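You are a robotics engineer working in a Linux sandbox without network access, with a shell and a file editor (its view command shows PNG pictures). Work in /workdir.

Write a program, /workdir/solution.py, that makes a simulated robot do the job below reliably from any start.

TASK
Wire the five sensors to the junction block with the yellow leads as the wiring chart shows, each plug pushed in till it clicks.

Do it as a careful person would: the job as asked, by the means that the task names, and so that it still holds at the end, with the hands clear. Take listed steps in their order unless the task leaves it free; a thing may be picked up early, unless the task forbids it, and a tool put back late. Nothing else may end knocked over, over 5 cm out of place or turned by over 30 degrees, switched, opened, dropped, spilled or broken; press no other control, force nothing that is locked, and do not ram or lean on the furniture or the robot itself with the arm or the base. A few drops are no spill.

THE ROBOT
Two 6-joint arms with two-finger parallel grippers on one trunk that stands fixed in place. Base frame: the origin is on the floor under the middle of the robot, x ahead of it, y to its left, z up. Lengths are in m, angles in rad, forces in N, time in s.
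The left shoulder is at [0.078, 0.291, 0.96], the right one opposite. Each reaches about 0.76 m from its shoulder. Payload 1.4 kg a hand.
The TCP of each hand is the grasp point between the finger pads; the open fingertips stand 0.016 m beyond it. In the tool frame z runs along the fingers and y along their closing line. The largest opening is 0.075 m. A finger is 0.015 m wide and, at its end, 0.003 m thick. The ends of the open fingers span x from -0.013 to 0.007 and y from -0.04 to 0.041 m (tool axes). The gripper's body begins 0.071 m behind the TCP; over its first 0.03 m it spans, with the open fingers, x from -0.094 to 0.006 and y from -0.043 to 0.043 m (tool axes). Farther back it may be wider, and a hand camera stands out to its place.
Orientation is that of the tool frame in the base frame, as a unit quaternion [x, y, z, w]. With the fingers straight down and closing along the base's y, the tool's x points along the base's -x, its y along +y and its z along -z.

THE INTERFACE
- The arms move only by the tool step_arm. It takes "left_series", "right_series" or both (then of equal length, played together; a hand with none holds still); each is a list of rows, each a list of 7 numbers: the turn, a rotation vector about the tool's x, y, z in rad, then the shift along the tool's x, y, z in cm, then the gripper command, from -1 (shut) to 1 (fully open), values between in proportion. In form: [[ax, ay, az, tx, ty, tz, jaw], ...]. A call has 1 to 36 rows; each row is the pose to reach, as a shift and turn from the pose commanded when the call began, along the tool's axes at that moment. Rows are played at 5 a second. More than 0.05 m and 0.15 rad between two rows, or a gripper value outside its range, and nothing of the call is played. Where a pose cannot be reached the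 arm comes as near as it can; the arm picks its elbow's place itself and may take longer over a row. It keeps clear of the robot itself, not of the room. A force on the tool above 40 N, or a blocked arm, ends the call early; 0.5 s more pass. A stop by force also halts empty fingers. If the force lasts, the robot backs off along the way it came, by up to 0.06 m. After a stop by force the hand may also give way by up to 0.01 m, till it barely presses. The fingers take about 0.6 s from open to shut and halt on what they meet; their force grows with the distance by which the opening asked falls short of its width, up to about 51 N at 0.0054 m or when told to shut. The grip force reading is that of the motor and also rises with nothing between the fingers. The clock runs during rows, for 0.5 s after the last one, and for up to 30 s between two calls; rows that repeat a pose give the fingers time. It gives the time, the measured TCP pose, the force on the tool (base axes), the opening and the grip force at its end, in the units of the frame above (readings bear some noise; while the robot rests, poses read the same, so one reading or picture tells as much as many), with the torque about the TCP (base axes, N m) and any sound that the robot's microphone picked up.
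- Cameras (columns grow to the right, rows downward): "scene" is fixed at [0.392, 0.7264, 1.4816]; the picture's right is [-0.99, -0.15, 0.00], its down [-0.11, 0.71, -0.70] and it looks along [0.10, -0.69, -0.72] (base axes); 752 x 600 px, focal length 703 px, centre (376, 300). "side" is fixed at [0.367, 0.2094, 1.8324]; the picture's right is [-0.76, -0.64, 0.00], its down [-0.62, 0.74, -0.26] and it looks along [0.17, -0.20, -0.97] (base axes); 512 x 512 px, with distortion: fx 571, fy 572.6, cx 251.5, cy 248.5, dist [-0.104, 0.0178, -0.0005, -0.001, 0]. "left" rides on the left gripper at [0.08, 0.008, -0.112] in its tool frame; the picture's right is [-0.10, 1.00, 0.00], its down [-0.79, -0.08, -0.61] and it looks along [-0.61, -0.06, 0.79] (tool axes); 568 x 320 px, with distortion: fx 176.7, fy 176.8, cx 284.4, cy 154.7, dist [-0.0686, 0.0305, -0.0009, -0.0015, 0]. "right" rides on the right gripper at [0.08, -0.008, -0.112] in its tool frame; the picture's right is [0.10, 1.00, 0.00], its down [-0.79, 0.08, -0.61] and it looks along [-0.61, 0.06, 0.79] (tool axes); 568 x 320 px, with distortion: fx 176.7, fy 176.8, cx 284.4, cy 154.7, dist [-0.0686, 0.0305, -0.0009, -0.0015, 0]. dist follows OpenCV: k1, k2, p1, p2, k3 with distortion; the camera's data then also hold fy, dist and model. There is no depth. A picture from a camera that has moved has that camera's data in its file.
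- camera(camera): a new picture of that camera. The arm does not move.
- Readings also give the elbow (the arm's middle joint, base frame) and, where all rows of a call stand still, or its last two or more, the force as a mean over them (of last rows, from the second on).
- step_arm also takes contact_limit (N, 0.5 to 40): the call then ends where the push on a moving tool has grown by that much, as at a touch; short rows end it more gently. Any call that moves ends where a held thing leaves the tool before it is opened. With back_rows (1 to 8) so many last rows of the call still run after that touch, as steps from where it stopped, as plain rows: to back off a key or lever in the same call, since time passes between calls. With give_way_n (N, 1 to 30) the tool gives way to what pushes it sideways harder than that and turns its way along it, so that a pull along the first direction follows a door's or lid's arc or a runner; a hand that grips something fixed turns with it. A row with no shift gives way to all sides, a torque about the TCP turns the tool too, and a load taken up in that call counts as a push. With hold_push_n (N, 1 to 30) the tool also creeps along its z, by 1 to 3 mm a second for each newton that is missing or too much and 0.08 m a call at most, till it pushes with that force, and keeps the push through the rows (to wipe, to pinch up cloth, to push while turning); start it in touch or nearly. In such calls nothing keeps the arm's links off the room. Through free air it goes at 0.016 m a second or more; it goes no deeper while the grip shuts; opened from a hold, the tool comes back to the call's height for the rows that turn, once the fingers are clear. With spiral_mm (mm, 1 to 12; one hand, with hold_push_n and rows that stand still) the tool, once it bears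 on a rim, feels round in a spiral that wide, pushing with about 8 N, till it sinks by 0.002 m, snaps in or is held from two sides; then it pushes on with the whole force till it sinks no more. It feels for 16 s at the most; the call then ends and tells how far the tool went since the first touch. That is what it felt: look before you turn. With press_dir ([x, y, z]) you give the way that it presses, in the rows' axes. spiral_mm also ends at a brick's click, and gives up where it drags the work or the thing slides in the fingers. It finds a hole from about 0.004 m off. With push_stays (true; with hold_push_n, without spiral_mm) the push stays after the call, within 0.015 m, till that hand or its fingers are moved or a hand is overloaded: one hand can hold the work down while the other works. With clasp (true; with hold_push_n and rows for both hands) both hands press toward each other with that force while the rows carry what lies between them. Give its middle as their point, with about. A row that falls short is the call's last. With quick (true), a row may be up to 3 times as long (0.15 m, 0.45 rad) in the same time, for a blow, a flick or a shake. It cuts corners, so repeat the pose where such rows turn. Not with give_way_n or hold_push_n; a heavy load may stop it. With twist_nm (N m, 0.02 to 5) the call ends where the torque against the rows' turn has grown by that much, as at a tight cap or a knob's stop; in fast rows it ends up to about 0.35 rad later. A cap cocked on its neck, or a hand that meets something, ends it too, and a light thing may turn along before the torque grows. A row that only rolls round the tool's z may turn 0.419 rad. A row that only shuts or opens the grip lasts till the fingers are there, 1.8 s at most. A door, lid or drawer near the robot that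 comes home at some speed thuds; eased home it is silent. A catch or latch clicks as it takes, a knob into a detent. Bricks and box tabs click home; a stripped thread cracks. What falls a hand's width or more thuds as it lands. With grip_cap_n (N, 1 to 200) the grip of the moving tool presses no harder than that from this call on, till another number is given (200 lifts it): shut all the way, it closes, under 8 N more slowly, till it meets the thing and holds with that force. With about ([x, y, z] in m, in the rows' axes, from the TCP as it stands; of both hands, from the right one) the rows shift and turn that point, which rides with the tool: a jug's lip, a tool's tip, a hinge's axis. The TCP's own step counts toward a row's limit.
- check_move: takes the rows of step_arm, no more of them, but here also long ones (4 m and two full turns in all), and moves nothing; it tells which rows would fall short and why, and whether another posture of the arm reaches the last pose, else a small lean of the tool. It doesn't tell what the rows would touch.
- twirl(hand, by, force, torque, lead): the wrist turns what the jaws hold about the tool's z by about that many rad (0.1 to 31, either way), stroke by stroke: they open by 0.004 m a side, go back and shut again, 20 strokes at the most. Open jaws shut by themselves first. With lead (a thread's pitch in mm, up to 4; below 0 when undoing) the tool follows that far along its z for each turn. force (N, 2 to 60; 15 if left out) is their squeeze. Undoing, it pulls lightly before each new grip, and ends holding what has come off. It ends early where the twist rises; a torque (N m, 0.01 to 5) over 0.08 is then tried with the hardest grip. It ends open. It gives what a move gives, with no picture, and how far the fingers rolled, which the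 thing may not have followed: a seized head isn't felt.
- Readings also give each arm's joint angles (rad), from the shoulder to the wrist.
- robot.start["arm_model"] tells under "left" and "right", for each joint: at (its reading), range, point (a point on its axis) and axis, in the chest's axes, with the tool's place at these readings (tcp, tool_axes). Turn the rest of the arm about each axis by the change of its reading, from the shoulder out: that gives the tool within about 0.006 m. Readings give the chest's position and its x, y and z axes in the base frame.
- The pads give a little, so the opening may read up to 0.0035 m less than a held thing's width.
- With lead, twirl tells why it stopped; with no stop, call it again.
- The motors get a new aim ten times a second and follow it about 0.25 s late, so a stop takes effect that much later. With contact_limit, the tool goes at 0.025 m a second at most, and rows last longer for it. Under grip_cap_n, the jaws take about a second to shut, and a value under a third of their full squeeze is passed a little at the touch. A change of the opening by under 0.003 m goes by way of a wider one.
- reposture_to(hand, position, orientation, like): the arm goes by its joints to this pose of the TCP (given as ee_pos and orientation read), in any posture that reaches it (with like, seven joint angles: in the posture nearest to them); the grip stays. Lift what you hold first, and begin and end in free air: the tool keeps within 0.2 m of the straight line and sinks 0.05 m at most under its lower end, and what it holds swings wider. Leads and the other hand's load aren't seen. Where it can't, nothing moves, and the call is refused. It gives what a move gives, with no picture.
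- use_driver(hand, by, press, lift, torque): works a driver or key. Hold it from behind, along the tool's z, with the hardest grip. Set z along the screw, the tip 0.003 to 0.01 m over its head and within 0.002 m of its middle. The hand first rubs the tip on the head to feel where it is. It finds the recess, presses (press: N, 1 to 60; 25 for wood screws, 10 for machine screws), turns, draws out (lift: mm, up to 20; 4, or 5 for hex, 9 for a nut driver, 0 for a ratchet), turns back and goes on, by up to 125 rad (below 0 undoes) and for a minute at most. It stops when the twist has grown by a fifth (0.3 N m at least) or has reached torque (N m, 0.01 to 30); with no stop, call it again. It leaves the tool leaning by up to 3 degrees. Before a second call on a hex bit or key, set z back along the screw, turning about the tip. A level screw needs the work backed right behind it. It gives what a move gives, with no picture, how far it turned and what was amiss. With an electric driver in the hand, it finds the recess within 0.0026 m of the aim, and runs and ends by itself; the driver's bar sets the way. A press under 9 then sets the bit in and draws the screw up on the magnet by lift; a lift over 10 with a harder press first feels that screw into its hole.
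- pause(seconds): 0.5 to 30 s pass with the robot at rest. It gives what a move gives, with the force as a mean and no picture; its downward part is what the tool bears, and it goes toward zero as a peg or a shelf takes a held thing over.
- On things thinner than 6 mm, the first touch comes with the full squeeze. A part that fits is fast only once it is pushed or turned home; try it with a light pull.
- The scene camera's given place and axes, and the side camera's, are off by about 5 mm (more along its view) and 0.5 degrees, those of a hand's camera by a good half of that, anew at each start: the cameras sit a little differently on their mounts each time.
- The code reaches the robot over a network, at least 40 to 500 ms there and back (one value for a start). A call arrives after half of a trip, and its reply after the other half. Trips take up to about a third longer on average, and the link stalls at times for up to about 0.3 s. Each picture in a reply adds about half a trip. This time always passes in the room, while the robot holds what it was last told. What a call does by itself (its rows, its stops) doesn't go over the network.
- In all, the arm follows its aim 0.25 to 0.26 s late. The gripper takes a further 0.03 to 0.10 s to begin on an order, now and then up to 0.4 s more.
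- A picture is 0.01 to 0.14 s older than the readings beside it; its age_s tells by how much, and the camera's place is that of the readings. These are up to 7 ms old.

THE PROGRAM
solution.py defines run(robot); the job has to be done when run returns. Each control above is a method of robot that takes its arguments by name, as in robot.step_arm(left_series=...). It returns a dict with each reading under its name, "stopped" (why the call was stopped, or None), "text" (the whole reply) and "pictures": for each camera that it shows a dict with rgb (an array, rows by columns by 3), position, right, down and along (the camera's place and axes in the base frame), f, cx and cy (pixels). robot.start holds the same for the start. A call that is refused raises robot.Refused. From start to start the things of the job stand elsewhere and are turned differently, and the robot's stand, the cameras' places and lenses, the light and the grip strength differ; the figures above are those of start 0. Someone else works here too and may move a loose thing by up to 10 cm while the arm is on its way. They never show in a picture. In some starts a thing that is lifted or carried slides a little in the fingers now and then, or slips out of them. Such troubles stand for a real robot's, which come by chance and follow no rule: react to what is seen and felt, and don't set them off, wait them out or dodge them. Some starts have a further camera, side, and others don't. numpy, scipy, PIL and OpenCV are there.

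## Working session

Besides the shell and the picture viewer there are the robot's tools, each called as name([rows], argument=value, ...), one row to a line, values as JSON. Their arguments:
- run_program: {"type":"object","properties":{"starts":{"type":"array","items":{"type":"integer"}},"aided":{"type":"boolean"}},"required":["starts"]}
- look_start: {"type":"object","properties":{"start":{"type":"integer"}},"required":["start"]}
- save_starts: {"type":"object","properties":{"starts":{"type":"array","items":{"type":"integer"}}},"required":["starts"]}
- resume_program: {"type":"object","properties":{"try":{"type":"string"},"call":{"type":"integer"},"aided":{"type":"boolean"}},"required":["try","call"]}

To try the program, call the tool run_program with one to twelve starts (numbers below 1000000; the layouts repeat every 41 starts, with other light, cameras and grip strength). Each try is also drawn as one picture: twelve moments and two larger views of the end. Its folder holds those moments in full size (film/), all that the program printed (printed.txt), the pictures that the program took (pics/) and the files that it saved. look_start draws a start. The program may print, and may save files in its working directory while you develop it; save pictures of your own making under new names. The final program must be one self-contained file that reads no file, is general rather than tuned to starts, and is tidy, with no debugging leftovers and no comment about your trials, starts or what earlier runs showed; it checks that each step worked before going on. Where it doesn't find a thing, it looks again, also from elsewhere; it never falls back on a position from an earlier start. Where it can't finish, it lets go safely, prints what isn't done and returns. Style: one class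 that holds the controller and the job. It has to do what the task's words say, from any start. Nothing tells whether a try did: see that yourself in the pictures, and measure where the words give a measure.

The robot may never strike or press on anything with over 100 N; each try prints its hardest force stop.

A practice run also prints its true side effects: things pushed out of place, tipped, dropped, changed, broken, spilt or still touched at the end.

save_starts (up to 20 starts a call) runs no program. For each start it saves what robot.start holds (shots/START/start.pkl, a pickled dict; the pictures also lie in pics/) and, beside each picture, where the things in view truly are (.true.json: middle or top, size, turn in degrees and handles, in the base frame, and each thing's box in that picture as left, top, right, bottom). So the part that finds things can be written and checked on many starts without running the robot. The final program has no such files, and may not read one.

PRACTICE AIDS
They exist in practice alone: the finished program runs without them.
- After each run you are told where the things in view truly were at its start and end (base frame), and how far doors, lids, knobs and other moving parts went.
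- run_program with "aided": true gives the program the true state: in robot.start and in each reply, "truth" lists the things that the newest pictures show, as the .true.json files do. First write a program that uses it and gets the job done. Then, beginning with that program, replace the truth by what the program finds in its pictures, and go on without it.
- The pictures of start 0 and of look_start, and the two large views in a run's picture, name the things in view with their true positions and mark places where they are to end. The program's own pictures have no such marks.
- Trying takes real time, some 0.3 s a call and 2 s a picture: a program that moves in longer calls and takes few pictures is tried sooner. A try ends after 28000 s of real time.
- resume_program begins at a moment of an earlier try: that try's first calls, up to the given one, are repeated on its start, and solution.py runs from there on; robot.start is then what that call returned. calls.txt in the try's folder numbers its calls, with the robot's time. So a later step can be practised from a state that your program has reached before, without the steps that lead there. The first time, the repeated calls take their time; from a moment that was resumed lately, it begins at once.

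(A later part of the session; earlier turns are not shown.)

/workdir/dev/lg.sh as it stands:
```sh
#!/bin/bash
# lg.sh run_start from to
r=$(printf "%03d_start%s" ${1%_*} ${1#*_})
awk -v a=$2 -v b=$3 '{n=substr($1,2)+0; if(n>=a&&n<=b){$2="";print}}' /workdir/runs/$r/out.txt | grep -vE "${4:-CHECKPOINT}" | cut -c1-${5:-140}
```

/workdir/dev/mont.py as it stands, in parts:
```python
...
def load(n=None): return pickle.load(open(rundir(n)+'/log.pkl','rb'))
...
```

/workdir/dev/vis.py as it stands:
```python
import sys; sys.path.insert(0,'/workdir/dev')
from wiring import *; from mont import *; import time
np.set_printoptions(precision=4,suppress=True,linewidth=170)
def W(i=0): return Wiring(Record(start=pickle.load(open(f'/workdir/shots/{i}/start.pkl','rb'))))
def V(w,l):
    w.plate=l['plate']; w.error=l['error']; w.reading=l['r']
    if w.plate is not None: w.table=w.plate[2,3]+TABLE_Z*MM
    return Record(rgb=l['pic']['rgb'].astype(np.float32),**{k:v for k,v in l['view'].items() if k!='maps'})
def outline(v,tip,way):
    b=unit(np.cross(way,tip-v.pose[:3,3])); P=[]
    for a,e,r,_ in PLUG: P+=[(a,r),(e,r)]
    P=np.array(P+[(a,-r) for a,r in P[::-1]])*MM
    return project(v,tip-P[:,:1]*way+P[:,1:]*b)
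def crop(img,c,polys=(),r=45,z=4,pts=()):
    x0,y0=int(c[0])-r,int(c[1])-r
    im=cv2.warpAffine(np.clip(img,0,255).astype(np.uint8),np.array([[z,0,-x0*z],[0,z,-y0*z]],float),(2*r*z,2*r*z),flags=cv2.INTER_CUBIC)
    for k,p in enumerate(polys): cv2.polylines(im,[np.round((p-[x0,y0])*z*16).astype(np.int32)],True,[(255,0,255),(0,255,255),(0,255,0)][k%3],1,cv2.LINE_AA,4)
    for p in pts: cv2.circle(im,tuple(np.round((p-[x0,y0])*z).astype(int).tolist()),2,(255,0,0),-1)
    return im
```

```bash
cd /workdir; python dev/sm.py 52 17; python dev/sm.py 52 24; python dev/t41.py 52
```

```text
== 052_start17
 o12.4
67 P0l 87,-339 high o13.0 LEFT v13.2
100 P0l 55,94 high o12.4 v-3.1 w t4 p OK
147 P7l 257,214 o12.2 v-1.4 w t3 p OK
194 P3r 98,-190 o12.4 v-1.9 w t2 p OK
256 P6l 119,365 o12.4 v-1.4 w t4 p OK
307 S- 29,-119
321 S- 31,-118 high o9.0
355 S- 34,-104 high o12.4
375 P1l 100,-184 o12.8 v-1.2 w t5 p OK
425 P5l 193,263 o12.4 c LEFT v16.9
467 P5l 87,296 o13.2 c LEFT v5.6
521 S- 80,306 o12.0 c
552 P5l 135,378 o12.4 v-2.2 w t14 p LEFT R R c [847 1809s
== 052_start24
48 P0r 102,-241 o12.7 v-1.5 w t1 p OK {stopped in row 4 (right hand): the arm was blocked; the comm}
111 P7l 81,322 o12.4 v-1.2 w t0 p OK
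163 P3r 80,-326 o12.4 v-5.5 w t1 p OK
224 D- 30,224 c SHED- SHED1 SHED- SHED1 SHED- c
339 P6l 96,159 o12.7 c {heard: pop} UNSEATED7
373 P6l 82,367 o13.0 v-3.4 w t5 p OK
430 P7l -82,306
436 P7l -81,299 o12.1 v-4.9 LEFT
483 S- 77,180
497 D- 79,180
511 P7l 72,181
527 P7l 71,174
541 S- 70,182
557 D- 80,186 c c
612 P7l 74,201
628 P7l 73,196
644 S- 73,194
660 D- 73,193 c
693 P7l 50,163
707 P7l 48,152 c
733 S- 57,161
747 D- 48,152
761 P7l 48,152 c
787 P7l 58,176 c
813 S- 56,162
827 D- 51,158
841 P7l 51,158 [846 1946s
052_start17 5
052_start19 8
052_start20 10
052_start21 10
052_start22 10
052_start23 10
052_start24 3
   s7 0.0->1.5 [260,283] SHED SHED
052_start25 10
```

```bash
cd /workdir; cat dev/tv.py; python dev/tv.py scene 3 '52_24:range(26,225)' '52_24:range(320,560)'
```

```text
import sys; sys.path.insert(0,'/workdir/dev')
from vis import *
# tv.py cam cols run:calls  top-down montage of fixed-camera pictures
ims=[]
for r in sys.argv[3:]:
    r,_,sel=r.partition(':'); L=[l for l in load(r) if l['cam']==sys.argv[1] and l['plate'] is not None]; w=W(0)
    if not L: L=[l for l in load(r) if l['cam']=='scene' and l['plate'] is not None]
    if sel=='end': L=L[-1:]
    elif sel: sel=eval(sel); L=[l for l in L if int(l['tag'].split()[0]) in sel]
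    for l in L:
        v=V(w,l); g=np.stack(np.meshgrid(np.arange(0.40,-0.10,-0.002),np.arange(0.48,-0.46,-0.002),[-0.03],indexing='ij'),-1)[:,:,0]
        ims.append(lab(sample(v.rgb,project(v,apply(w.plate,g))).astype(np.uint8),r+' '+l['tag']))
mont(ims,int(sys.argv[2]))
```

View /workdir/tmp/m.png

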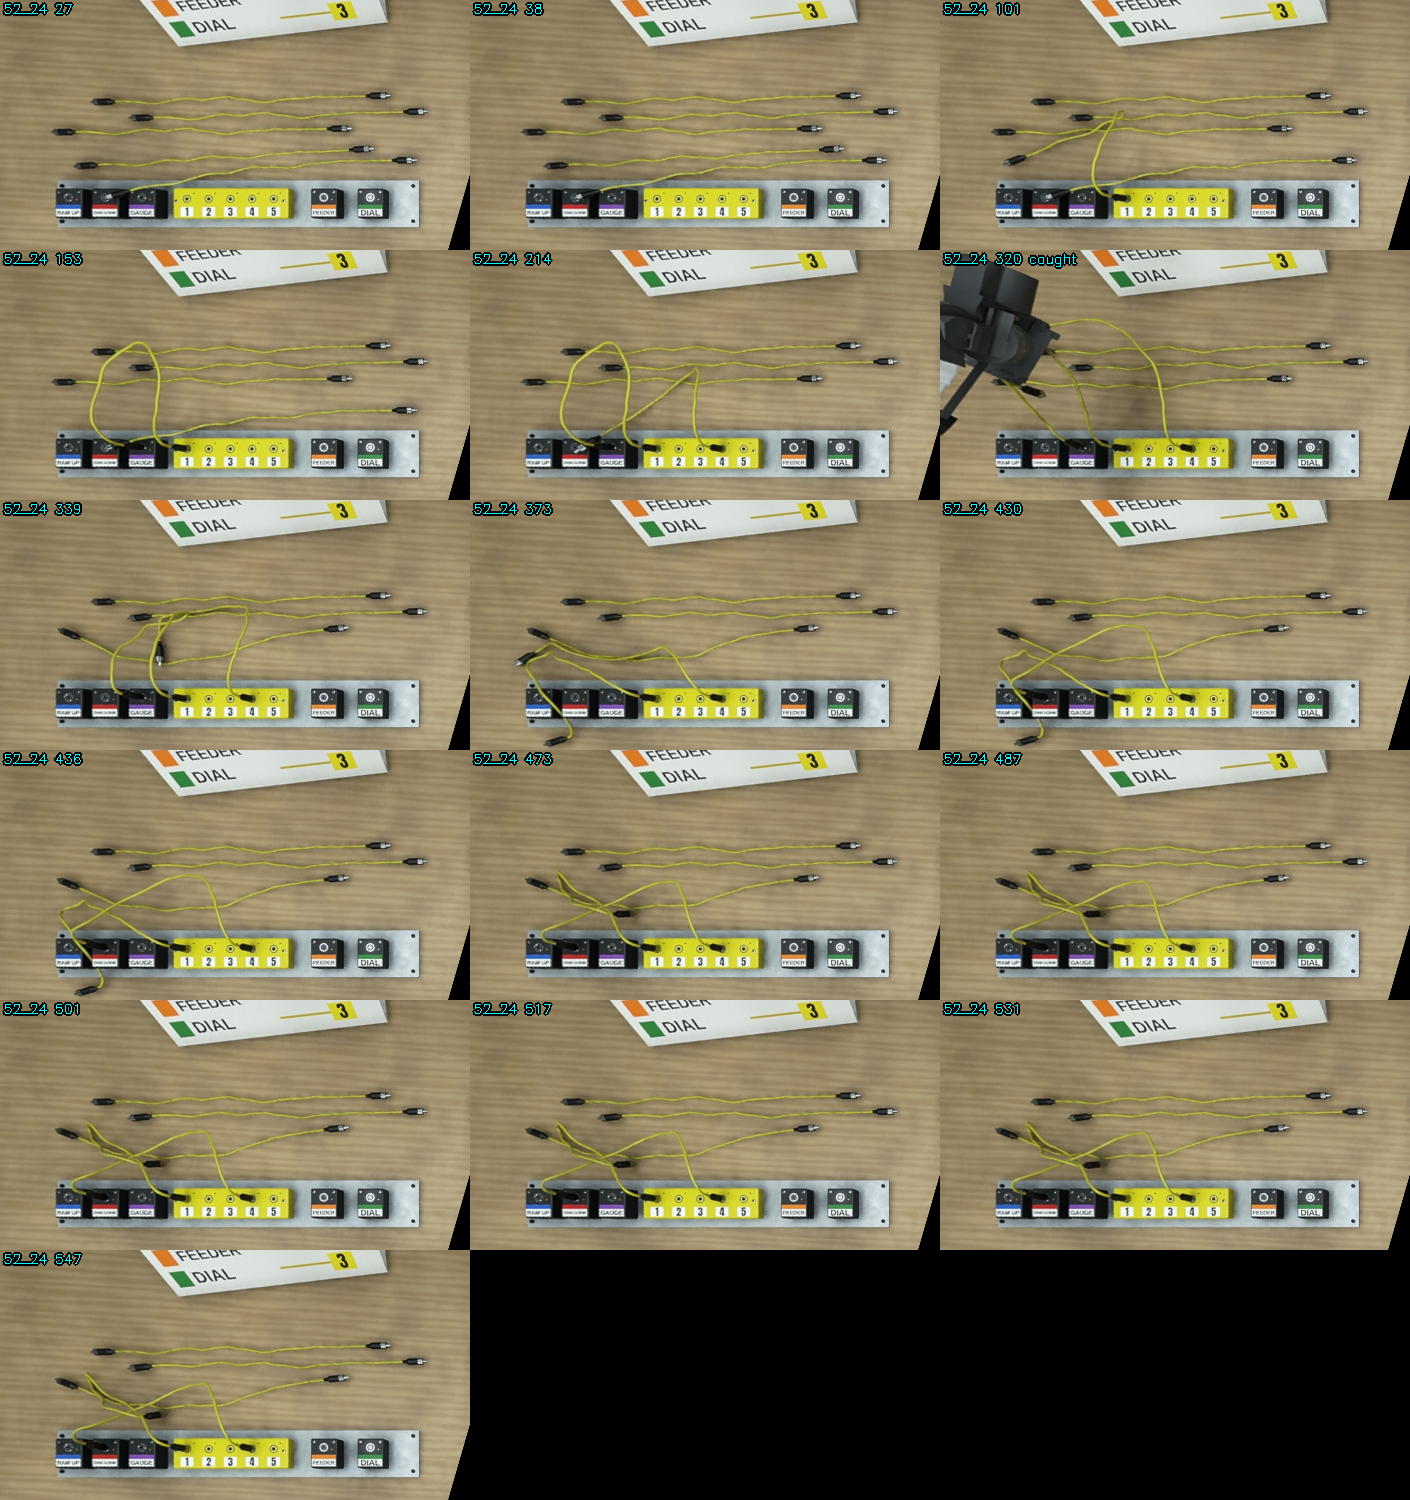

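```bash
cd /workdir; dev/lg.sh 52_24 26 49 'CHECKP' 170;  dev/lg.sh 52_24 436 560 'CHECKP|look|survey 1' 150; cat dev/hv.py; python dev/hv.py 5 70 left '52_24:[485,499,513,514,529,543,559,614,615,630]'
```

```text
[26  chart [ 0.3337 -0.086 0.1121] 0.5723 [7.8961 5.4976] [4 3 2 1 0] [2 4 0 3 1]
[27  survey 1 UNSURE 80,-326:m0.68l1 single 3s
[37  survey 5 UNSURE 80,-329:m0.68l0 single 7s
[38  survey 1 UNSURE 80,-326:m0.66l0 single 1s
[48  survey 5 UNSURE 81,-329:m0.69l0 single 5s
[48  PLUG 0 [ 0.1015 -0.2409 -0.0255] [ 0.069 -0.9976 0. ] ('right', (0.0), 0.25, (0.13))
[436  PLUG 7 [-0.0814 0.2992 -0.0255] [-0.3131 0.9497 0. ] ('left', (-0.25), 0.12, (0.0))
[438  pick fit [-0.0808 0.2978 -0.0255] [-0.3227 0.9465 0. ] 0.4756
[440  pick fit [-0.0812 0.2983 -0.0255] [-0.3097 0.9508 0. ] 0.4624
[442  landed [-2.3 -1.3 -0.1] [-0. 0.4 -0.2] [ 0.3 -0.6 7.1]
[443  gentle 0.0254 [-2.5 -0.8 -0.1] [-0. 0.4 -0.2]
[444  shut 0.0121 30.1 [-1.9 -1.2 0.1] [ 0.1 0.2 -0.4]
[445  lifted est [33.3 0. 14. ] 83 0 tilt 90 err [2. 1.4 0.4] tilt 90 at [-82. 306. 1.]
[446  seen est [34.5 0.9 14. ] 83 0.31 tilt 90 err [0.9 0.5 0.3] tilt 90 at [-82. 306. 1.]
[446  pivot plan (7, 0, 0.38)
[462  pivot 7.2 [25.6 20.2 14.4 10.8 9.2 8.9 8.3 7.2 5.3 3.4 -4.9] 5.8
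[463  >> step_arm stopped in row 2 (left hand): the held thing left the tool; the commanded pose is now the measured one
[466  flat est [11.9 0.9 43.4] 22 0 tilt 1
[468  ASIDE [ 0.085 0.38 -0.0255] 0.0
[483  survey 5 sure FALSE 77,180 margin 16 4s
[483  SHIFT [ 0.0766 0.1803 -0.0255] left (yaw=(0.0), tilt=0, lean=(0.0), back=0.036, radius=0.0065, toe=-0.0, cost=(0.0)) [ 0.085 0.3 -0.0255] [ 0.25
[485  pick fit [ 0.0706 0.1654 -0.0255] [0.0551 0.9985 0. ] 0.3287
[497  survey 5 sure FALSE 79,179 margin 15 7s
[497  DRAG [ 0.0792 0.1795 -0.0255] left (yaw=(0.0), tilt=0, lean=(0.0), back=0.028, radius=0.002, toe=-0.0, cost=(0.0)) [ 0.1003 0.3337 -0.03 ] [ 0.1
[499  pick fit [ 0.1217 0.3341 -0.03 ] [ 0.1237 -0.9923 0. ] 0.044
[511  survey 5 sure 72,181:m0.41l3 FALSE 72,181 margin 21 5s
[511  PLUG 7 [ 0.0723 0.1814 -0.0255] [0.0131 0.9999 0. ] ('left', (0.0), 0.35, (0.0))
[514  pick fit [ 0.0713 0.1738 -0.0255] [-0.1292 -0.9916 0. ] 0.2512
[527  survey 5 sure FALSE 71,174 margin 21 4s
[527  PLUG 7 [ 0.0713 0.1741 -0.0255] [-0.1292 -0.9916 0. ] ('left', (0.0), 0.35, (0.0))
[529  pick fit [ 0.0698 0.1859 -0.0255] [ 0.7048 -0.7094 0. ] 0.2639
[541  survey 5 sure 69,182:m0.38l3 FALSE 69,182 margin 7 4s
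[541  SHIFT [ 0.0695 0.1815 -0.0255] left (yaw=(0.0), tilt=0, lean=(0.0), back=0.028, radius=0.0065, toe=-0.0, cost=(0.0)) [ 0.085 0.38 -0.0255] [-0.2
[544  pick fit [ 0.0786 0.1773 -0.0255] [ 0.0413 -0.9991 0. ] 0.246
[557  survey 5 UNSURE 80,186:m0.45l3 FALSE 80,186 margin 3 4s
[557  DRAG [ 0.0795 0.1863 -0.0255] left (yaw=(0.0), tilt=0, lean=(0.0), back=0.028, radius=0.002, toe=-0.0, cost=(0.0)) [ 0.0906 0.0953 -0.03 ] [ 0.1
[560  pick fit [ 0.091 0.0953 -0.03 ] [0.0272 0.9996 0. ] 0.9839
import sys; sys.path.insert(0,'/workdir/dev')
from vis import *
# hv.py cols radius hand run[:sel]  fixed-camera crops about a hand
ims=[]
for r in sys.argv[4:]:
    r,_,sel=r.partition(':'); L=[l for l in load(r) if l['cam'] not in HANDS]; w=W(0)
    if sel: L=[l for l in L if int(l['tag'].split()[0]) in eval(sel)]
    for l in L:
        v=V(w,l); c=project(v,apply(l['tool'][sys.argv[3]],[0,0,-0.04]))
        ims.append(lab(crop(v.rgb,c,r=int(sys.argv[2]),z=2),r+' '+l['tag']))
mont(ims,int(sys.argv[1]))Traceback (most recent call last):
  File "/workdir/dev/hv.py", line 11, in <module>
    mont(ims,int(sys.argv[1]))
    ~~~~^^^^^^^^^^^^^^^^^^^^^^
  File "/workdir/dev/mont.py", line 8, in mont
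    W=max(i.shape[1] for i in ims); rows=[]
ValueError: max() iterable argument is empty
```

View /workdir/tmp/m.png

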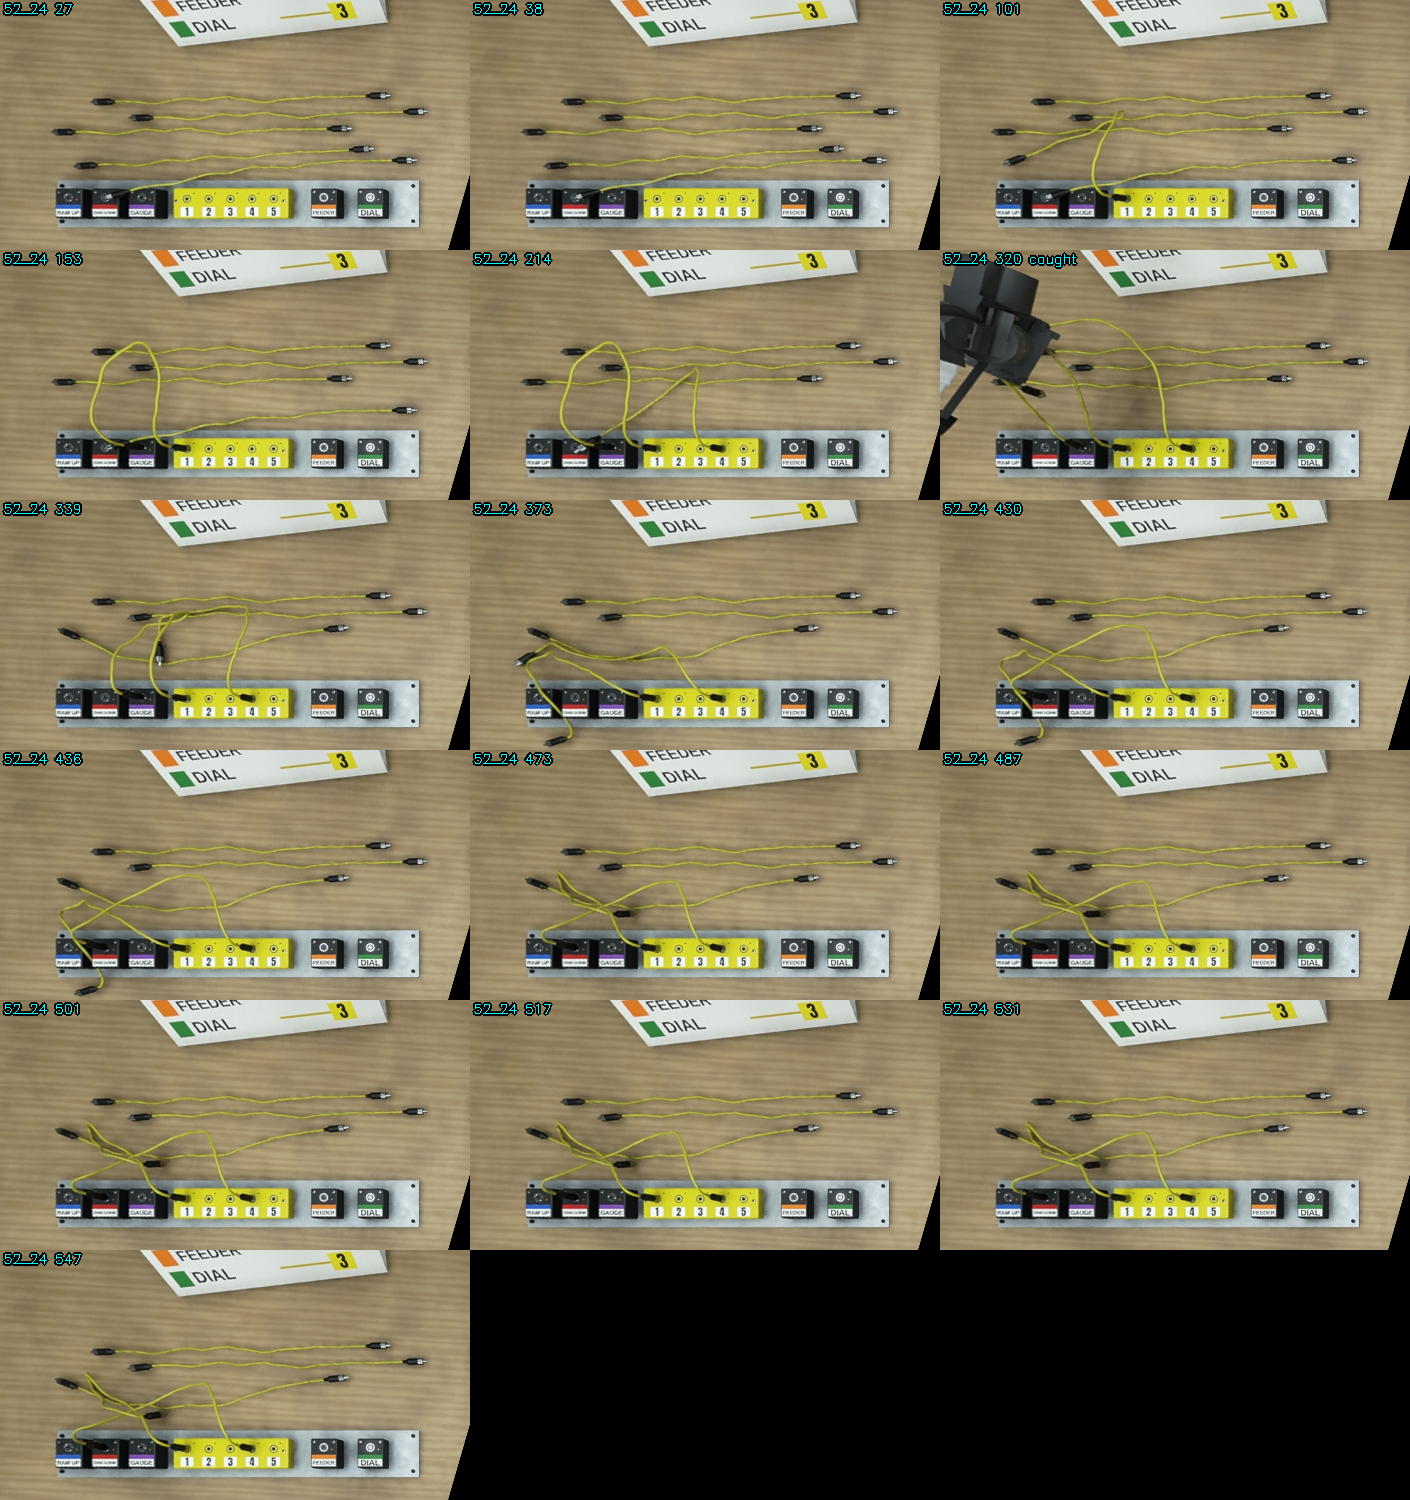

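```bash
cd /workdir; cat dev/pv.py; python - <<'E'
import sys; sys.path.insert(0,'dev')
from vis import *
for r,n in (('52_24',483),('52_17',640),('52_17',840)):
    l=[l for l in load(r) if int(l['tag'].split()[0])<=n and l['cam']=='scene'][-1]
    print(r,[(t['centre'],t['tilt']) for t in l['truth'] if t['name']=='sensor plug' and 5<t['tilt']<85 or t['name']=='sensor plug' and t['tilt']>95])
E
dev/lg.sh 52_17 425 700 'CHECKP|look|survey 1|pick fit|landed|gentle|lifted' 150; python dev/tv.py scene 3 '52_17:range(420,640)' 52_17:end
```

```text
import sys; sys.path.insert(0,'/workdir/dev')
from vis import *
# pv.py cols radius run:calls ...   (radius 0 = whole picture)
ims=[]; r0=int(sys.argv[2])
for r in sys.argv[3:]:
    r,_,sel=r.partition(':'); sel=eval(sel)
    for l in load(r):
        if int(l['tag'].split()[0]) in sel: ims.append(lab(crop(l['pic']['rgb'],(285,125),r=r0,z=max(1,135//r0)) if r0 else l['pic']['rgb'],r+' '+l['tag']))
mont(ims,int(sys.argv[1]))
52_24 [([0.485, 0.293, 0.761], 16)]
52_17 [([0.27, 0.391, 0.799], 14)]
52_17 [([0.27, 0.391, 0.799], 14)]
[425  PLUG 5 [ 0.1933 0.2629 -0.0255] [0.4507 0.8927 0. ] ('left', (0.0), 0.35, (0.0))
[434  shut 0.0124 51.0 [0.2 0.6 1.2] [ 0.2 0. -0.2]
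[436  seen est [29.1 -2.3 21. ] 70 0.25 tilt 90 err [ 1.1 -0.5 -3.4] tilt 94 at [188. 263. 5.]
[436  pivot plan (5, 0, 0.28)
[436  CLEAR 0.7
[456  >> step_arm stopped in row 7 (left hand): the held thing left the tool; the commanded pose is now the measured one
[458  pivot 2.0 [21.5 16.9] 0.1
[460  flat est [ 7.5 -2.3 41.2] 16 0 tilt 1
[462  ASIDE [ 0.14 0.34 -0.0255] 0.0068
[467  PLUG 5 [ 0.0874 0.2959 -0.0255] [-0.7057 0.7085 0. ] ('left', (0.0), 0.35, (0.0))
[475  shut 0.0132 50.9 [-1.9 0.1 0.7] [0. 0.5 0.2]
[477  seen est [29.7 -0. 19.1] 74 0.26 tilt 94 err [-0.2 -0.9 0.9] tilt 89 at [ 82. 294. 1.]
[477  pivot plan (5, 0, 0.28)
[477  CLEAR 0.4
[500  >> step_arm stopped in row 3 (left hand): the held thing left the tool; the commanded pose is now the measured one
[502  pivot 3.8 [18.5 15. 10.2 7.2 5.6] 0.0
[504  flat est [ 7.5 -0. 41.3] 16 0 tilt 1
[506  ASIDE [ 0.11 0.34 -0.0255] 0.0076
[521  survey 5 sure margin 20 5s
[521  SHIFT [ 0.08 0.3063 -0.0255] left (yaw=(0.0), tilt=0, lean=(0.0), back=0.036, radius=0.0065, toe=-0.0, cost=(0.0)) [ 0.14 0.38 -0.0255] [-0.5036
[531  shut 0.012 44.1 [-1. -0.5 0.2] [0.1 0.2 0.2]
[532  CLEAR 0.1
[552  PLUG 5 [ 0.1348 0.3782 -0.0255] [-0.5688 0.8225 0. ] ('left', (0.0), 0.35, (0.0))
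[560  shut 0.0124 50.6 [-0.7 -0.6 0.2] [ 0.1 -0. -0.1]
[562  seen est [31.4 -0.6 19.5] 74 0.26 tilt 94 err [-0.7 -0.5 1. ] tilt 90 at [133. 376. 1.]
[562  pivot plan (6, 0, 0.28)
[578  pivot 6.2 [20. 17.2 12. 8.6 5.6 4.5 3.7 2.4 -2.4 -2.2] 3.5
[580  flat est [ 8. -0.6 43. ] 16 0 tilt 0 err [-5.7 1.7 2.7] tilt 22 at [ 30. 236. 2.]
[583  walled est [ 9.6 1. 41.2] 25 0.07 tilt 10 err [-1. 0.2 3.6] tilt 24 at [ 33. 236. 36.]
[587  over est [ 9.6 1. 41.2] 25 0.07 tilt 1 err [-1. -2.1 2.6] tilt 13 at [ 2. 301. 35.]
[587  again est [11.3 0. 40.2] 28 0.18 tilt 4 err [-1.4 -1.2 2.9] tilt 13 at [ 2. 301. 35.]
[592  touch est [ 9.6 1. 41.2] 25 0.07 tilt 0 err [-1.8 -0.8 2.2] tilt 14 at [ 4. 303. 29.]
[593  press 4 [ 1. -0.9 -1.5] [-1.1 -1.4 3. ]
[594  press 9 [ 1. -1.8 -2.2] [0.7 0.6 8. ]
[595  press 15 [ 0.7 -2.1 -3.8] [ 0.4 0.3 12.4]
[596  press 16 [ 1.9 -2.9 -4.4] [-2.1 1. 13.6]
[597  >> step_arm stopped in row 6 (left hand): the held thing left the tool; the commanded pose is now the measured one
[599  press 16 [-18.9 -13.7 -20. ] [-0.3 -0.3 0.7]
[600  >> step_arm left hand out of reach, approached as far as the arm can: row 5 (row 5: the arm would meet the robot's body; short by 0.011 m and 0.
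[601  press 17 [-25. -15.7 -23.3] [1. 1.4 1.7]
[602  press 17 [-28.5 -17.1 -24.2] [-1.1 -1. 14.1]
[603  >> step_arm left hand out of reach, approached as far as the arm can: row 2 (row 2: the arm would meet the robot's body; short by 0.004 m and 0.
[604  press 20 [-26.7 -17.3 -23.7] [-1.5 -1. 3.1]
[605  failed est [ 9.6 1. 41.2] 25 0.07 tilt 5
[606  press 1 [-25.8 -16.4 -23.7] [0.3 2.3 1.7]
[607  CLEAR 0.2
[622  over est [ 9.6 1. 41.2] 25 0.07 tilt 0 err [-1.6 -1.4 12.9] tilt 14 at [ 5. 301. 27.]
[622  again est [12.7 0.8 45.3] 26 0.07 tilt 2 err [-4.1 -1.2 8.5] tilt 14 at [ 5. 301. 27.]
[622  ASIDE [ 0.17 0.42 -0.0255] 0.0
[637  survey 5 UNSURE -15,115:m0.31l10 FALSE -15,115 margin 2 3s
[648  survey 5 UNSURE 28,-526:m0.36l10 FALSE 28,-526 margin 3 3s
[659  survey 5 UNSURE 28,-526:m0.34l10 FALSE 28,-526 margin 4 4s
[670  survey 5 UNSURE 27,-526:m0.36l10 FALSE 27,-526 margin 5 4s
[681  survey 5 UNSURE 27,-526:m0.36l10 FALSE 27,-526 margin 4 5s
[692  survey 5 UNSURE 30,-526:m0.36l10 FALSE 30,-526 margin 4 4s
```

View /workdir/tmp/m.png

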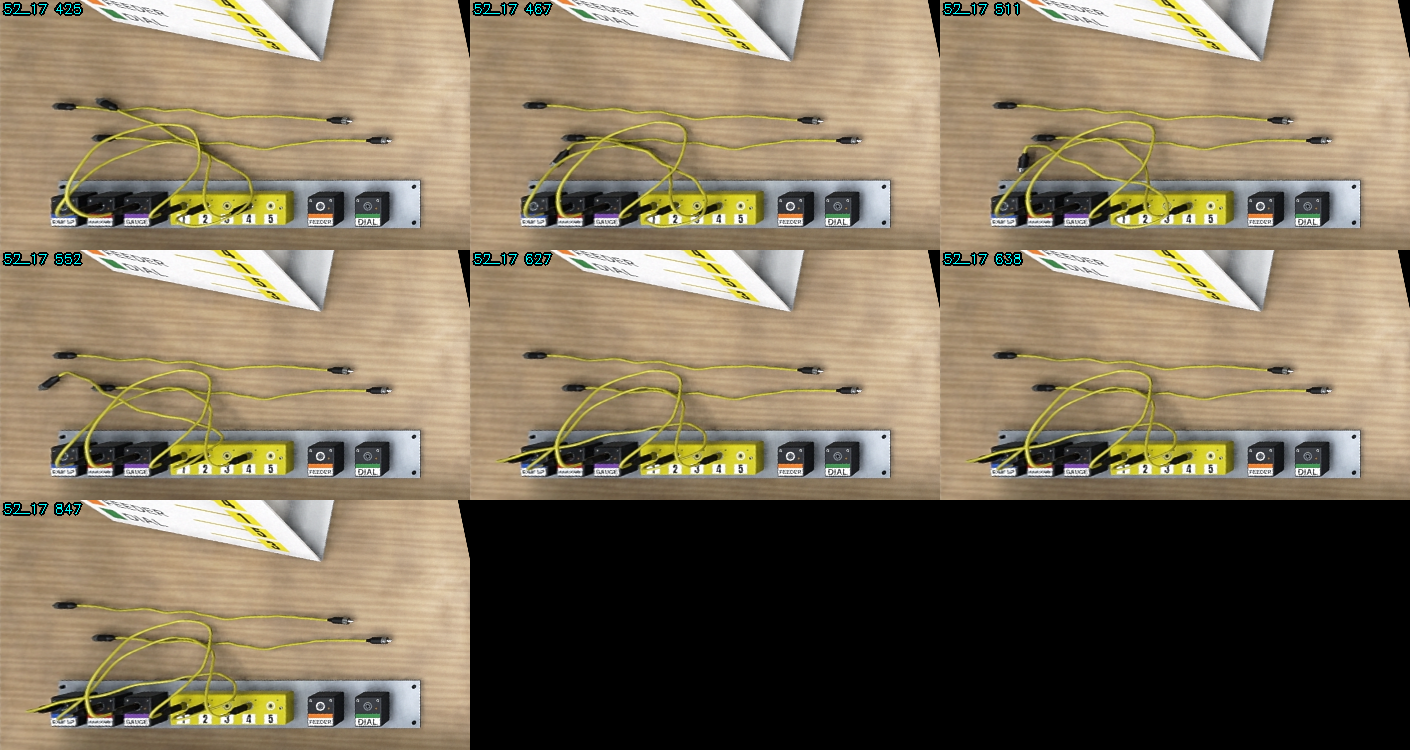

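```bash
cd /workdir; python dev/sm.py 52 19; python dev/sm.py 52 23; for s in 20 21 22 25; do python dev/sm.py 52 $s | grep -v 'p OK$'; done; cat dev/t37.py
```

```text
== 052_start19
 o12.8 o12.5 R R R R R R R R R R R R R R R R R R R R R R R R R R R R R R R R R R R R o13.1 o12.5
481 P0r 80,-275 o12.5 v-5.3 w t0 p OK
539 P7l 63,282 high o12.5 v-1.8 w t5 p OK
598 P3r 85,-139 o12.5 v-3.7 w t1 p OK
656 P6l 55,385 o12.5 v-3.3 w t2 p OK
716 P1l 140,8 o12.8 c v-2.4 w t0 p OK
785 P5l 82,434 o12.5 v-3.1 w t2 p OK
851 P4l 98,252 o12.5 c v-7.7 w t8 p R OK
932 P8r 127,-237 o12.5 c v-3. w t6 p R OK
1011 D- 27,-527
1028 D- 27,-526
1045 D- 28,-527
1062 D- 26,-527
1079 D- 28,-527
1096 D- 28,-527
1113 D- 28,-528
1130 D- 26,-527
1147 D- 26,-527
1164 D- 28,-527
1181 D- 29,-527
1198 D- 29,-527
1215 D- 26,-527
1232 D- 25,-526
1249 D- 25,-527
1266 D- 26,-527
1283 D- 30,-527
1300 D- 28,-527
1317 D- 27,-527
1334 D- 27,-526
1351 D- 28,-527
1368 D- 25,-527
1385 D- 26,-527
1402 D- 26,-527 [1409 3234s
== 052_start23
30 P0r 57,-203
39 P0r 58,-202 o12.5 {stopped in row 6 (right hand): the force on the tool passed } v-4.6 w t8 p {stopped in row 4 (right hand): the arm was blocked; the comm} OK {stopped in row 5 (right hand): the arm was blocked; the comm} {stopped in row 14 (right hand): the arm was blocked; the com}
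112 P7l 115,370 o12.2 v-2. w t1 p OK
168 P3r 106,-236 o12.5 LEFT
189 P3r 106,-238 {stopped in row 2 (right hand): the force on the tool passed } o12.5 v-5.8 w t0 p OK
241 P6l 157,312 o12.5 LEFT {stopped in row 5 (left hand): the force on the tool passed i} c
279 P6l 184,314 high o9.0 c
322 S- 185,311 o13.0
343 P6l 86,341 o12.5 c v-0.3 w t4 p OK
405 P4l 91,243 o12.5 c v-0.6 w t10 p OK
475 P8r 175,-328 high o12.8 v-3.5 w t1 p OK
524 P2l 220,355 o12.5 c v-3.9 w t1 p OK
596 S- 184,-172 o12.6
614 P9r 85,-300 o12.5 c SHED- v-2.4 w t2 p OK
696 S- 246,169 o13.0 c
731 P1r 61,-295 c
750 S- 56,-298 o12.3 c SHED-
795 S- 139,-410 o12.3 c
827 P1r 110,-341 o12.5 v0.2 t20 p c t19 p t20 p c
968 P1r 92,-343 o12.5 v0.3 w t15 p OK
1019 S- 63,-120 o12.6 c c
1062 S- 85,-77 c
1081 S- 85,-77 o13.0 c c
1128 P5l 62,-149 high o12.5 c v-4.7 w t5 p OK c c c c c c c {stopped in row 6 (right hand): the arm was blocked; the comm} {stopped in row 15 (right hand): the arm was blocked; the com} {stopped in row 5 (right hand): the arm was blocked; the comm} c c c c c c c c c c {stopped in row 4 (right hand): the arm was blocked; the comm} {stopped in row 5 (right hand): the arm was blocked; the comm} c c c c c c c c c c {stopped in row 4 (right hand): the arm was blocked; the comm} {stopped in row 5 (right hand): the arm was blocked; the comm} c !if s.calls>getattr(s,'cap',1700): raise TimeoutError('call cap') !TimeoutError: call cap 

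== 052_start20
215 P7l 80,154 o12.4 v-3.9 w t5 p OK R
565 P9r 166,-232 o12.4 c v-2. w t4 p t4 p t4 p OK [667 1130s
== 052_start21
146 S- 108,-412 o12.6 c
586 P5l 230,265 o12.6 v-2.5 w t1 p OK [637 1022s
== 052_start22
518 P5l 243,264 o12.5 v-1.8 w t2 p OK [573 940s
== 052_start25
 o13.0
135 P7l 182,230 high o8.4
554 P2l 274,241 o12.8 LEFT
633 P9r 218,-321 high o12.3 v-6.2 w t1 p OK [680 1082s
import sys,re,glob,numpy as np
R=[]
num=lambda s:[float(x) for x in re.findall(r'-?\d+\.?\d*(?:e-?\d+)?',s)]
for r in sys.argv[1:]:
  for d in sorted(glob.glob('/workdir/runs/%03d_start*'%int(r))):
    c={}
    for l in open(d+'/out.txt'):
        b=l.split('] ',1)[-1]
        if b.startswith('PLUG'): x=num(b); c=dict(run=d[14:].replace('start',''),n=int(l.split()[0][1:]),sock=int(x[0]),yaw=x[-3],tilt=x[-2],lean=x[-1],left=0,clear=0)
        elif b.startswith('shut'): c['open'],c['grip']=num(b)[:2]
        elif b.startswith('gentle'): c['gentle']=num(b)[0]
        elif b.startswith('CLEAR'): c['clear']=1
        elif b.startswith('seen est'): x=num(b); c['ang']=x[3]; c['z0']=x[2]-x[0]/np.tan(np.radians(x[3])); c['len']=x[0]/np.sin(np.radians(x[3]))
        elif b.startswith('pivot plan') and 'None' not in b: x=num(b); c['wall'],c['az'],c['plan']=x; c['left']=0
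        elif 'left the tool' in b: c['left']=1
        elif b.startswith('pivot ') and 'plan' not in b and 'plan' in c: x=num(b); c['push']=x[0]; c['gaps']=x[1:-1]; c['gf']=x[-1]; R.append(dict(c))
def tab(k,edges):
    v=np.array([c[k] for c in R]); L=np.array([c['left'] for c in R]); P=np.array([c['push'] for c in R])
    print(k,' '.join('[%g..%g) %d/%d p%.1f;'%(a,b,L[m].sum(),m.sum(),P[m].mean()) for a,b in zip(edges,edges[1:]) if (m:=(v>=a)&(v<b)).any()))
if __name__=='__main__':
  tab('plan',[0,.2,.3,.4,.5,1]); tab('z0',[0,6,7,8,9,10,11,12,20]); tab('len',[20,30,32,33,34,35,36,38,45]); tab('open',[0,.0121,.0123,.0125,.0127,.0129,.0131,.015]); tab('gentle',[0,.0131,.01335,.0137,.014,.02])
  tab('tilt',[0,.2,.3,.4]); tab('clear',[0,1,2]); tab('sock',list(range(11))); tab('ang',[0,66,69,72,75,78,82,100]); tab('grip',[0,35,40,45,50,60]); tab('lean',[-1,-.2,-.1,.1,.2,1])
  for c in R:
    if c['left']: print(c['run'],c['n'],'s',c['sock'],'tilt',c['tilt'],'lean',c['lean'],'o %.1f %.1f z0 %.1f len %.1f ang %d plan'%(1e3*c['gentle'],1e3*c['open'],c['z0'],c['len'],c['ang']),c['plan'],c['push'],c['gaps'][-2:])
```

```bash
cd /workdir; dev/lg.sh 52_23 0 112 'CHECKP|survey 1|lifted|over est|again est' 130 | sed 's/; the commanded.*//'; dev/lg.sh 52_23 168 200 'CHECKP|survey 1|lifted|over est|again est|pick fit' 130 | sed 's/; the commanded.*//'
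```

```text
[10  look left True [164. 178.] [-16.2 14. 3.5] [ 1.7 2.7 -0. ]
[10  calibrate left True [164. 178.]
[12  calibrate left True [ 88. 106.]
[14  calibrate left True [183. 200.]
[16  look left True [38. 46.] [ -0. 5. -10.3] [1. 0.9 0.1]
[16  stretch left True [38. 46.]
[19  look right True [156. 169.] [-10.3 0.8 -2.2] [-3.4 2.6 2.1]
[19  calibrate right True [156. 169.]
[21  calibrate right True [72. 88.]
[23  calibrate right True [140. 165.]
[25  look right True [58. 69.] [ 2.2 -4.3 -8.5] [-1.1 0.8 0.1]
[25  stretch right True [58. 69.]
[26  chart [0.2976 0.0166 0.09 ] 0.6113 [5.7577 6.0728] [4 3 2 1 0] [2 4 0 3 1]
[28  survey 2 sure 3s
[30  survey 2 sure 4s
[30  PLUG 0 [ 0.0573 -0.2034 -0.0255] [-0.0544 -0.9985 0. ] ('right', (0.0), 0.35, (0.0))
[33  look right True [ 58. 123.] [-4.7 1.9 -0.8] [0.2 0.2 0.1]
[33  pick fit [ 0.0577 -0.2017 -0.0255] [-0.0934 -0.9956 0. ] 0.5595
[35  look right False [ 1. 107.] [ 0.1 -0. -0. ] [-0. 0. -0.]
[35  pick fit [ 0.0611 -0.2064 -0.0255] [-0.462 -0.8869 0. ] 0.1266
[39  survey 2 sure 4s
[39  PLUG 0 [ 0.0577 -0.2017 -0.0255] [-0.0934 -0.9956 0. ] ('right', (0.0), 0.25, (0.0))
[42  pick fit [ 0.0575 -0.2018 -0.0255] [-0.1019 -0.9948 0. ] 0.591
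[44  pick fit [ 0.0582 -0.2015 -0.0255] [-0.0936 -0.9956 0. ] 0.5112
[49  landed [-0.5 0.6 -2. ] [-0.3 0.2 -0.2] [1.1 1.1 3. ]
[50  gentle 0.013 [-0.9 -0.6 -2.1] [-0.7 0.1 -0.2]
[51  shut 0.0125 34.6 [-1.2 0.2 -1.9] [-0.7 0.1 -0.1]
[53  seen est [30.1 -1.1 17.9] 76 0.29 tilt 91 err [ 0.8 1.2 -0.4] tilt 90 at [ 57. -207. 1.]
[53  pivot plan (0, 0, 0.6)
[58  >> step_arm stopped in row 6 (right hand): the force on the tool passed its limit at 40 N (the readings are from after the st
[66  pivot 3.2 [13.7 5.9 2.2 -3.8 -4.6] 6.4
[68  flat est [16.9 -1.1 36.8] 34 0 tilt 1 err [-4.3 -1.9 2.3] tilt 5 at [29. 82. -3.]
[71  look right True [150. 177.] [-6.5 -3.2 2.4] [ 0.5 -0.3 0.1]
[71  walled est [12.7 -0.9 34.9] 35 0.13 tilt 4 err [ 8.8 -3. 6.6] tilt 8 at [19. 62. 22.]
[73  look right True [160. 184.] [ 4.3 -0.3 -3.5] [-0.5 0.2 -0.2]
[91  touch est [18.3 0.2 32.3] 47 0.18 tilt 0 err [-0.7 1. 1.2] tilt 8 at [ 2. 85. 25.]
[92  press 4 [-3.3 -2.9 -1.5] [-0.9 -0.2 3. ]
[93  press 9 [-5.9 -1.4 -4.1] [-1.2 -1. 7.3]
[94  press 15 [-10. -0.2 -8.1] [-0.4 -0.6 12.4]
[95  press 16 [-8.5 -2.2 -7.6] [-1.8 -0.5 15. ]
[96  press 16 [-12.4 3.8 -13.6] [ 2.8 4. 11.3]
[97  >> step_arm stopped in row 4 (right hand): the arm was blocked
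[99  press 17 [-5.4 1.4 -5.8] [ 0.5 0.1 -0.7]
[100  press 17 [-11.8 0.6 -14.7] [-2.7 -4.1 15.9]
[101  >> step_arm heard: snap
[101  >> step_arm stopped in row 5 (right hand): the arm was blocked
[103  press 20 [-5.5 0.6 -8.2] [0.8 0.6 1.1]
[104  >> step_arm stopped in row 14 (right hand): the arm was blocked
[106  press 19 [-5.2 0.3 -8.1] [-0.3 1.8 -0.8]
[112  survey 2 sure margin 21 2s
[112  PLUG 7 [ 0.1149 0.3701 -0.0255] [0.0972 0.9953 0. ] ('left', (0.0), 0.35, (0.0))
File  line 2183, in run
try: 
~^^^ 
File  line 2189, in job
if  is None: w.work()
~~~~~~^^ 
File  line 2074, in work
self.wire() 
~~~~~~~~~^^ 
File  line 2049, in wire
while  and self.tugged and rounds < 3:
~~~~~~~~~~~~~^^ 
File  line 2037, in plug_all
views  self.inspect()
File  line 2125, in inspect
if  raise TimeoutError('call cap')
^^^^^^^^^^^^^^^^^^^^^^^^^^^^^^ 
TimeoutError:  cap
 
[168  survey 2 sure 2s
[168  PLUG 3 [ 0.1061 -0.236 -0.0255] [-0.051 -0.9987 0. ] ('right', (0.0), 0.25, (0.13))
[176  landed [-2.3 -1.3 -1.7] [-0.5 0.6 0.2] [-5.1 -1.4 4.9]
[177  gentle 0.013 [-1.2 -1.2 -1.8] [-0.6 0.3 0.1]
[178  shut 0.0125 34.6 [-1.5 -1.4 -1.9] [-0.6 0.3 0.1]
[180  seen est [36.4 -0.4 27.2] 66 0.21 tilt 81
[180  pivot plan (3, 0, 0.38)
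[180  ASIDE [ 0.11 -0.3 -0.0255] 0.0066
[181  >> step_arm stopped in row 1 (right hand): the held thing left the tool
[189  survey 2 sure 3s
[189  PLUG 3 [ 0.1063 -0.2382 -0.0255] [-0.0185 -0.9998 0. ] ('right', (0.0), 0.35, (0.13))
[199  >> step_arm stopped in row 2 (right hand): the force on the tool passed its limit at 40 N (the readings are from after the s
```

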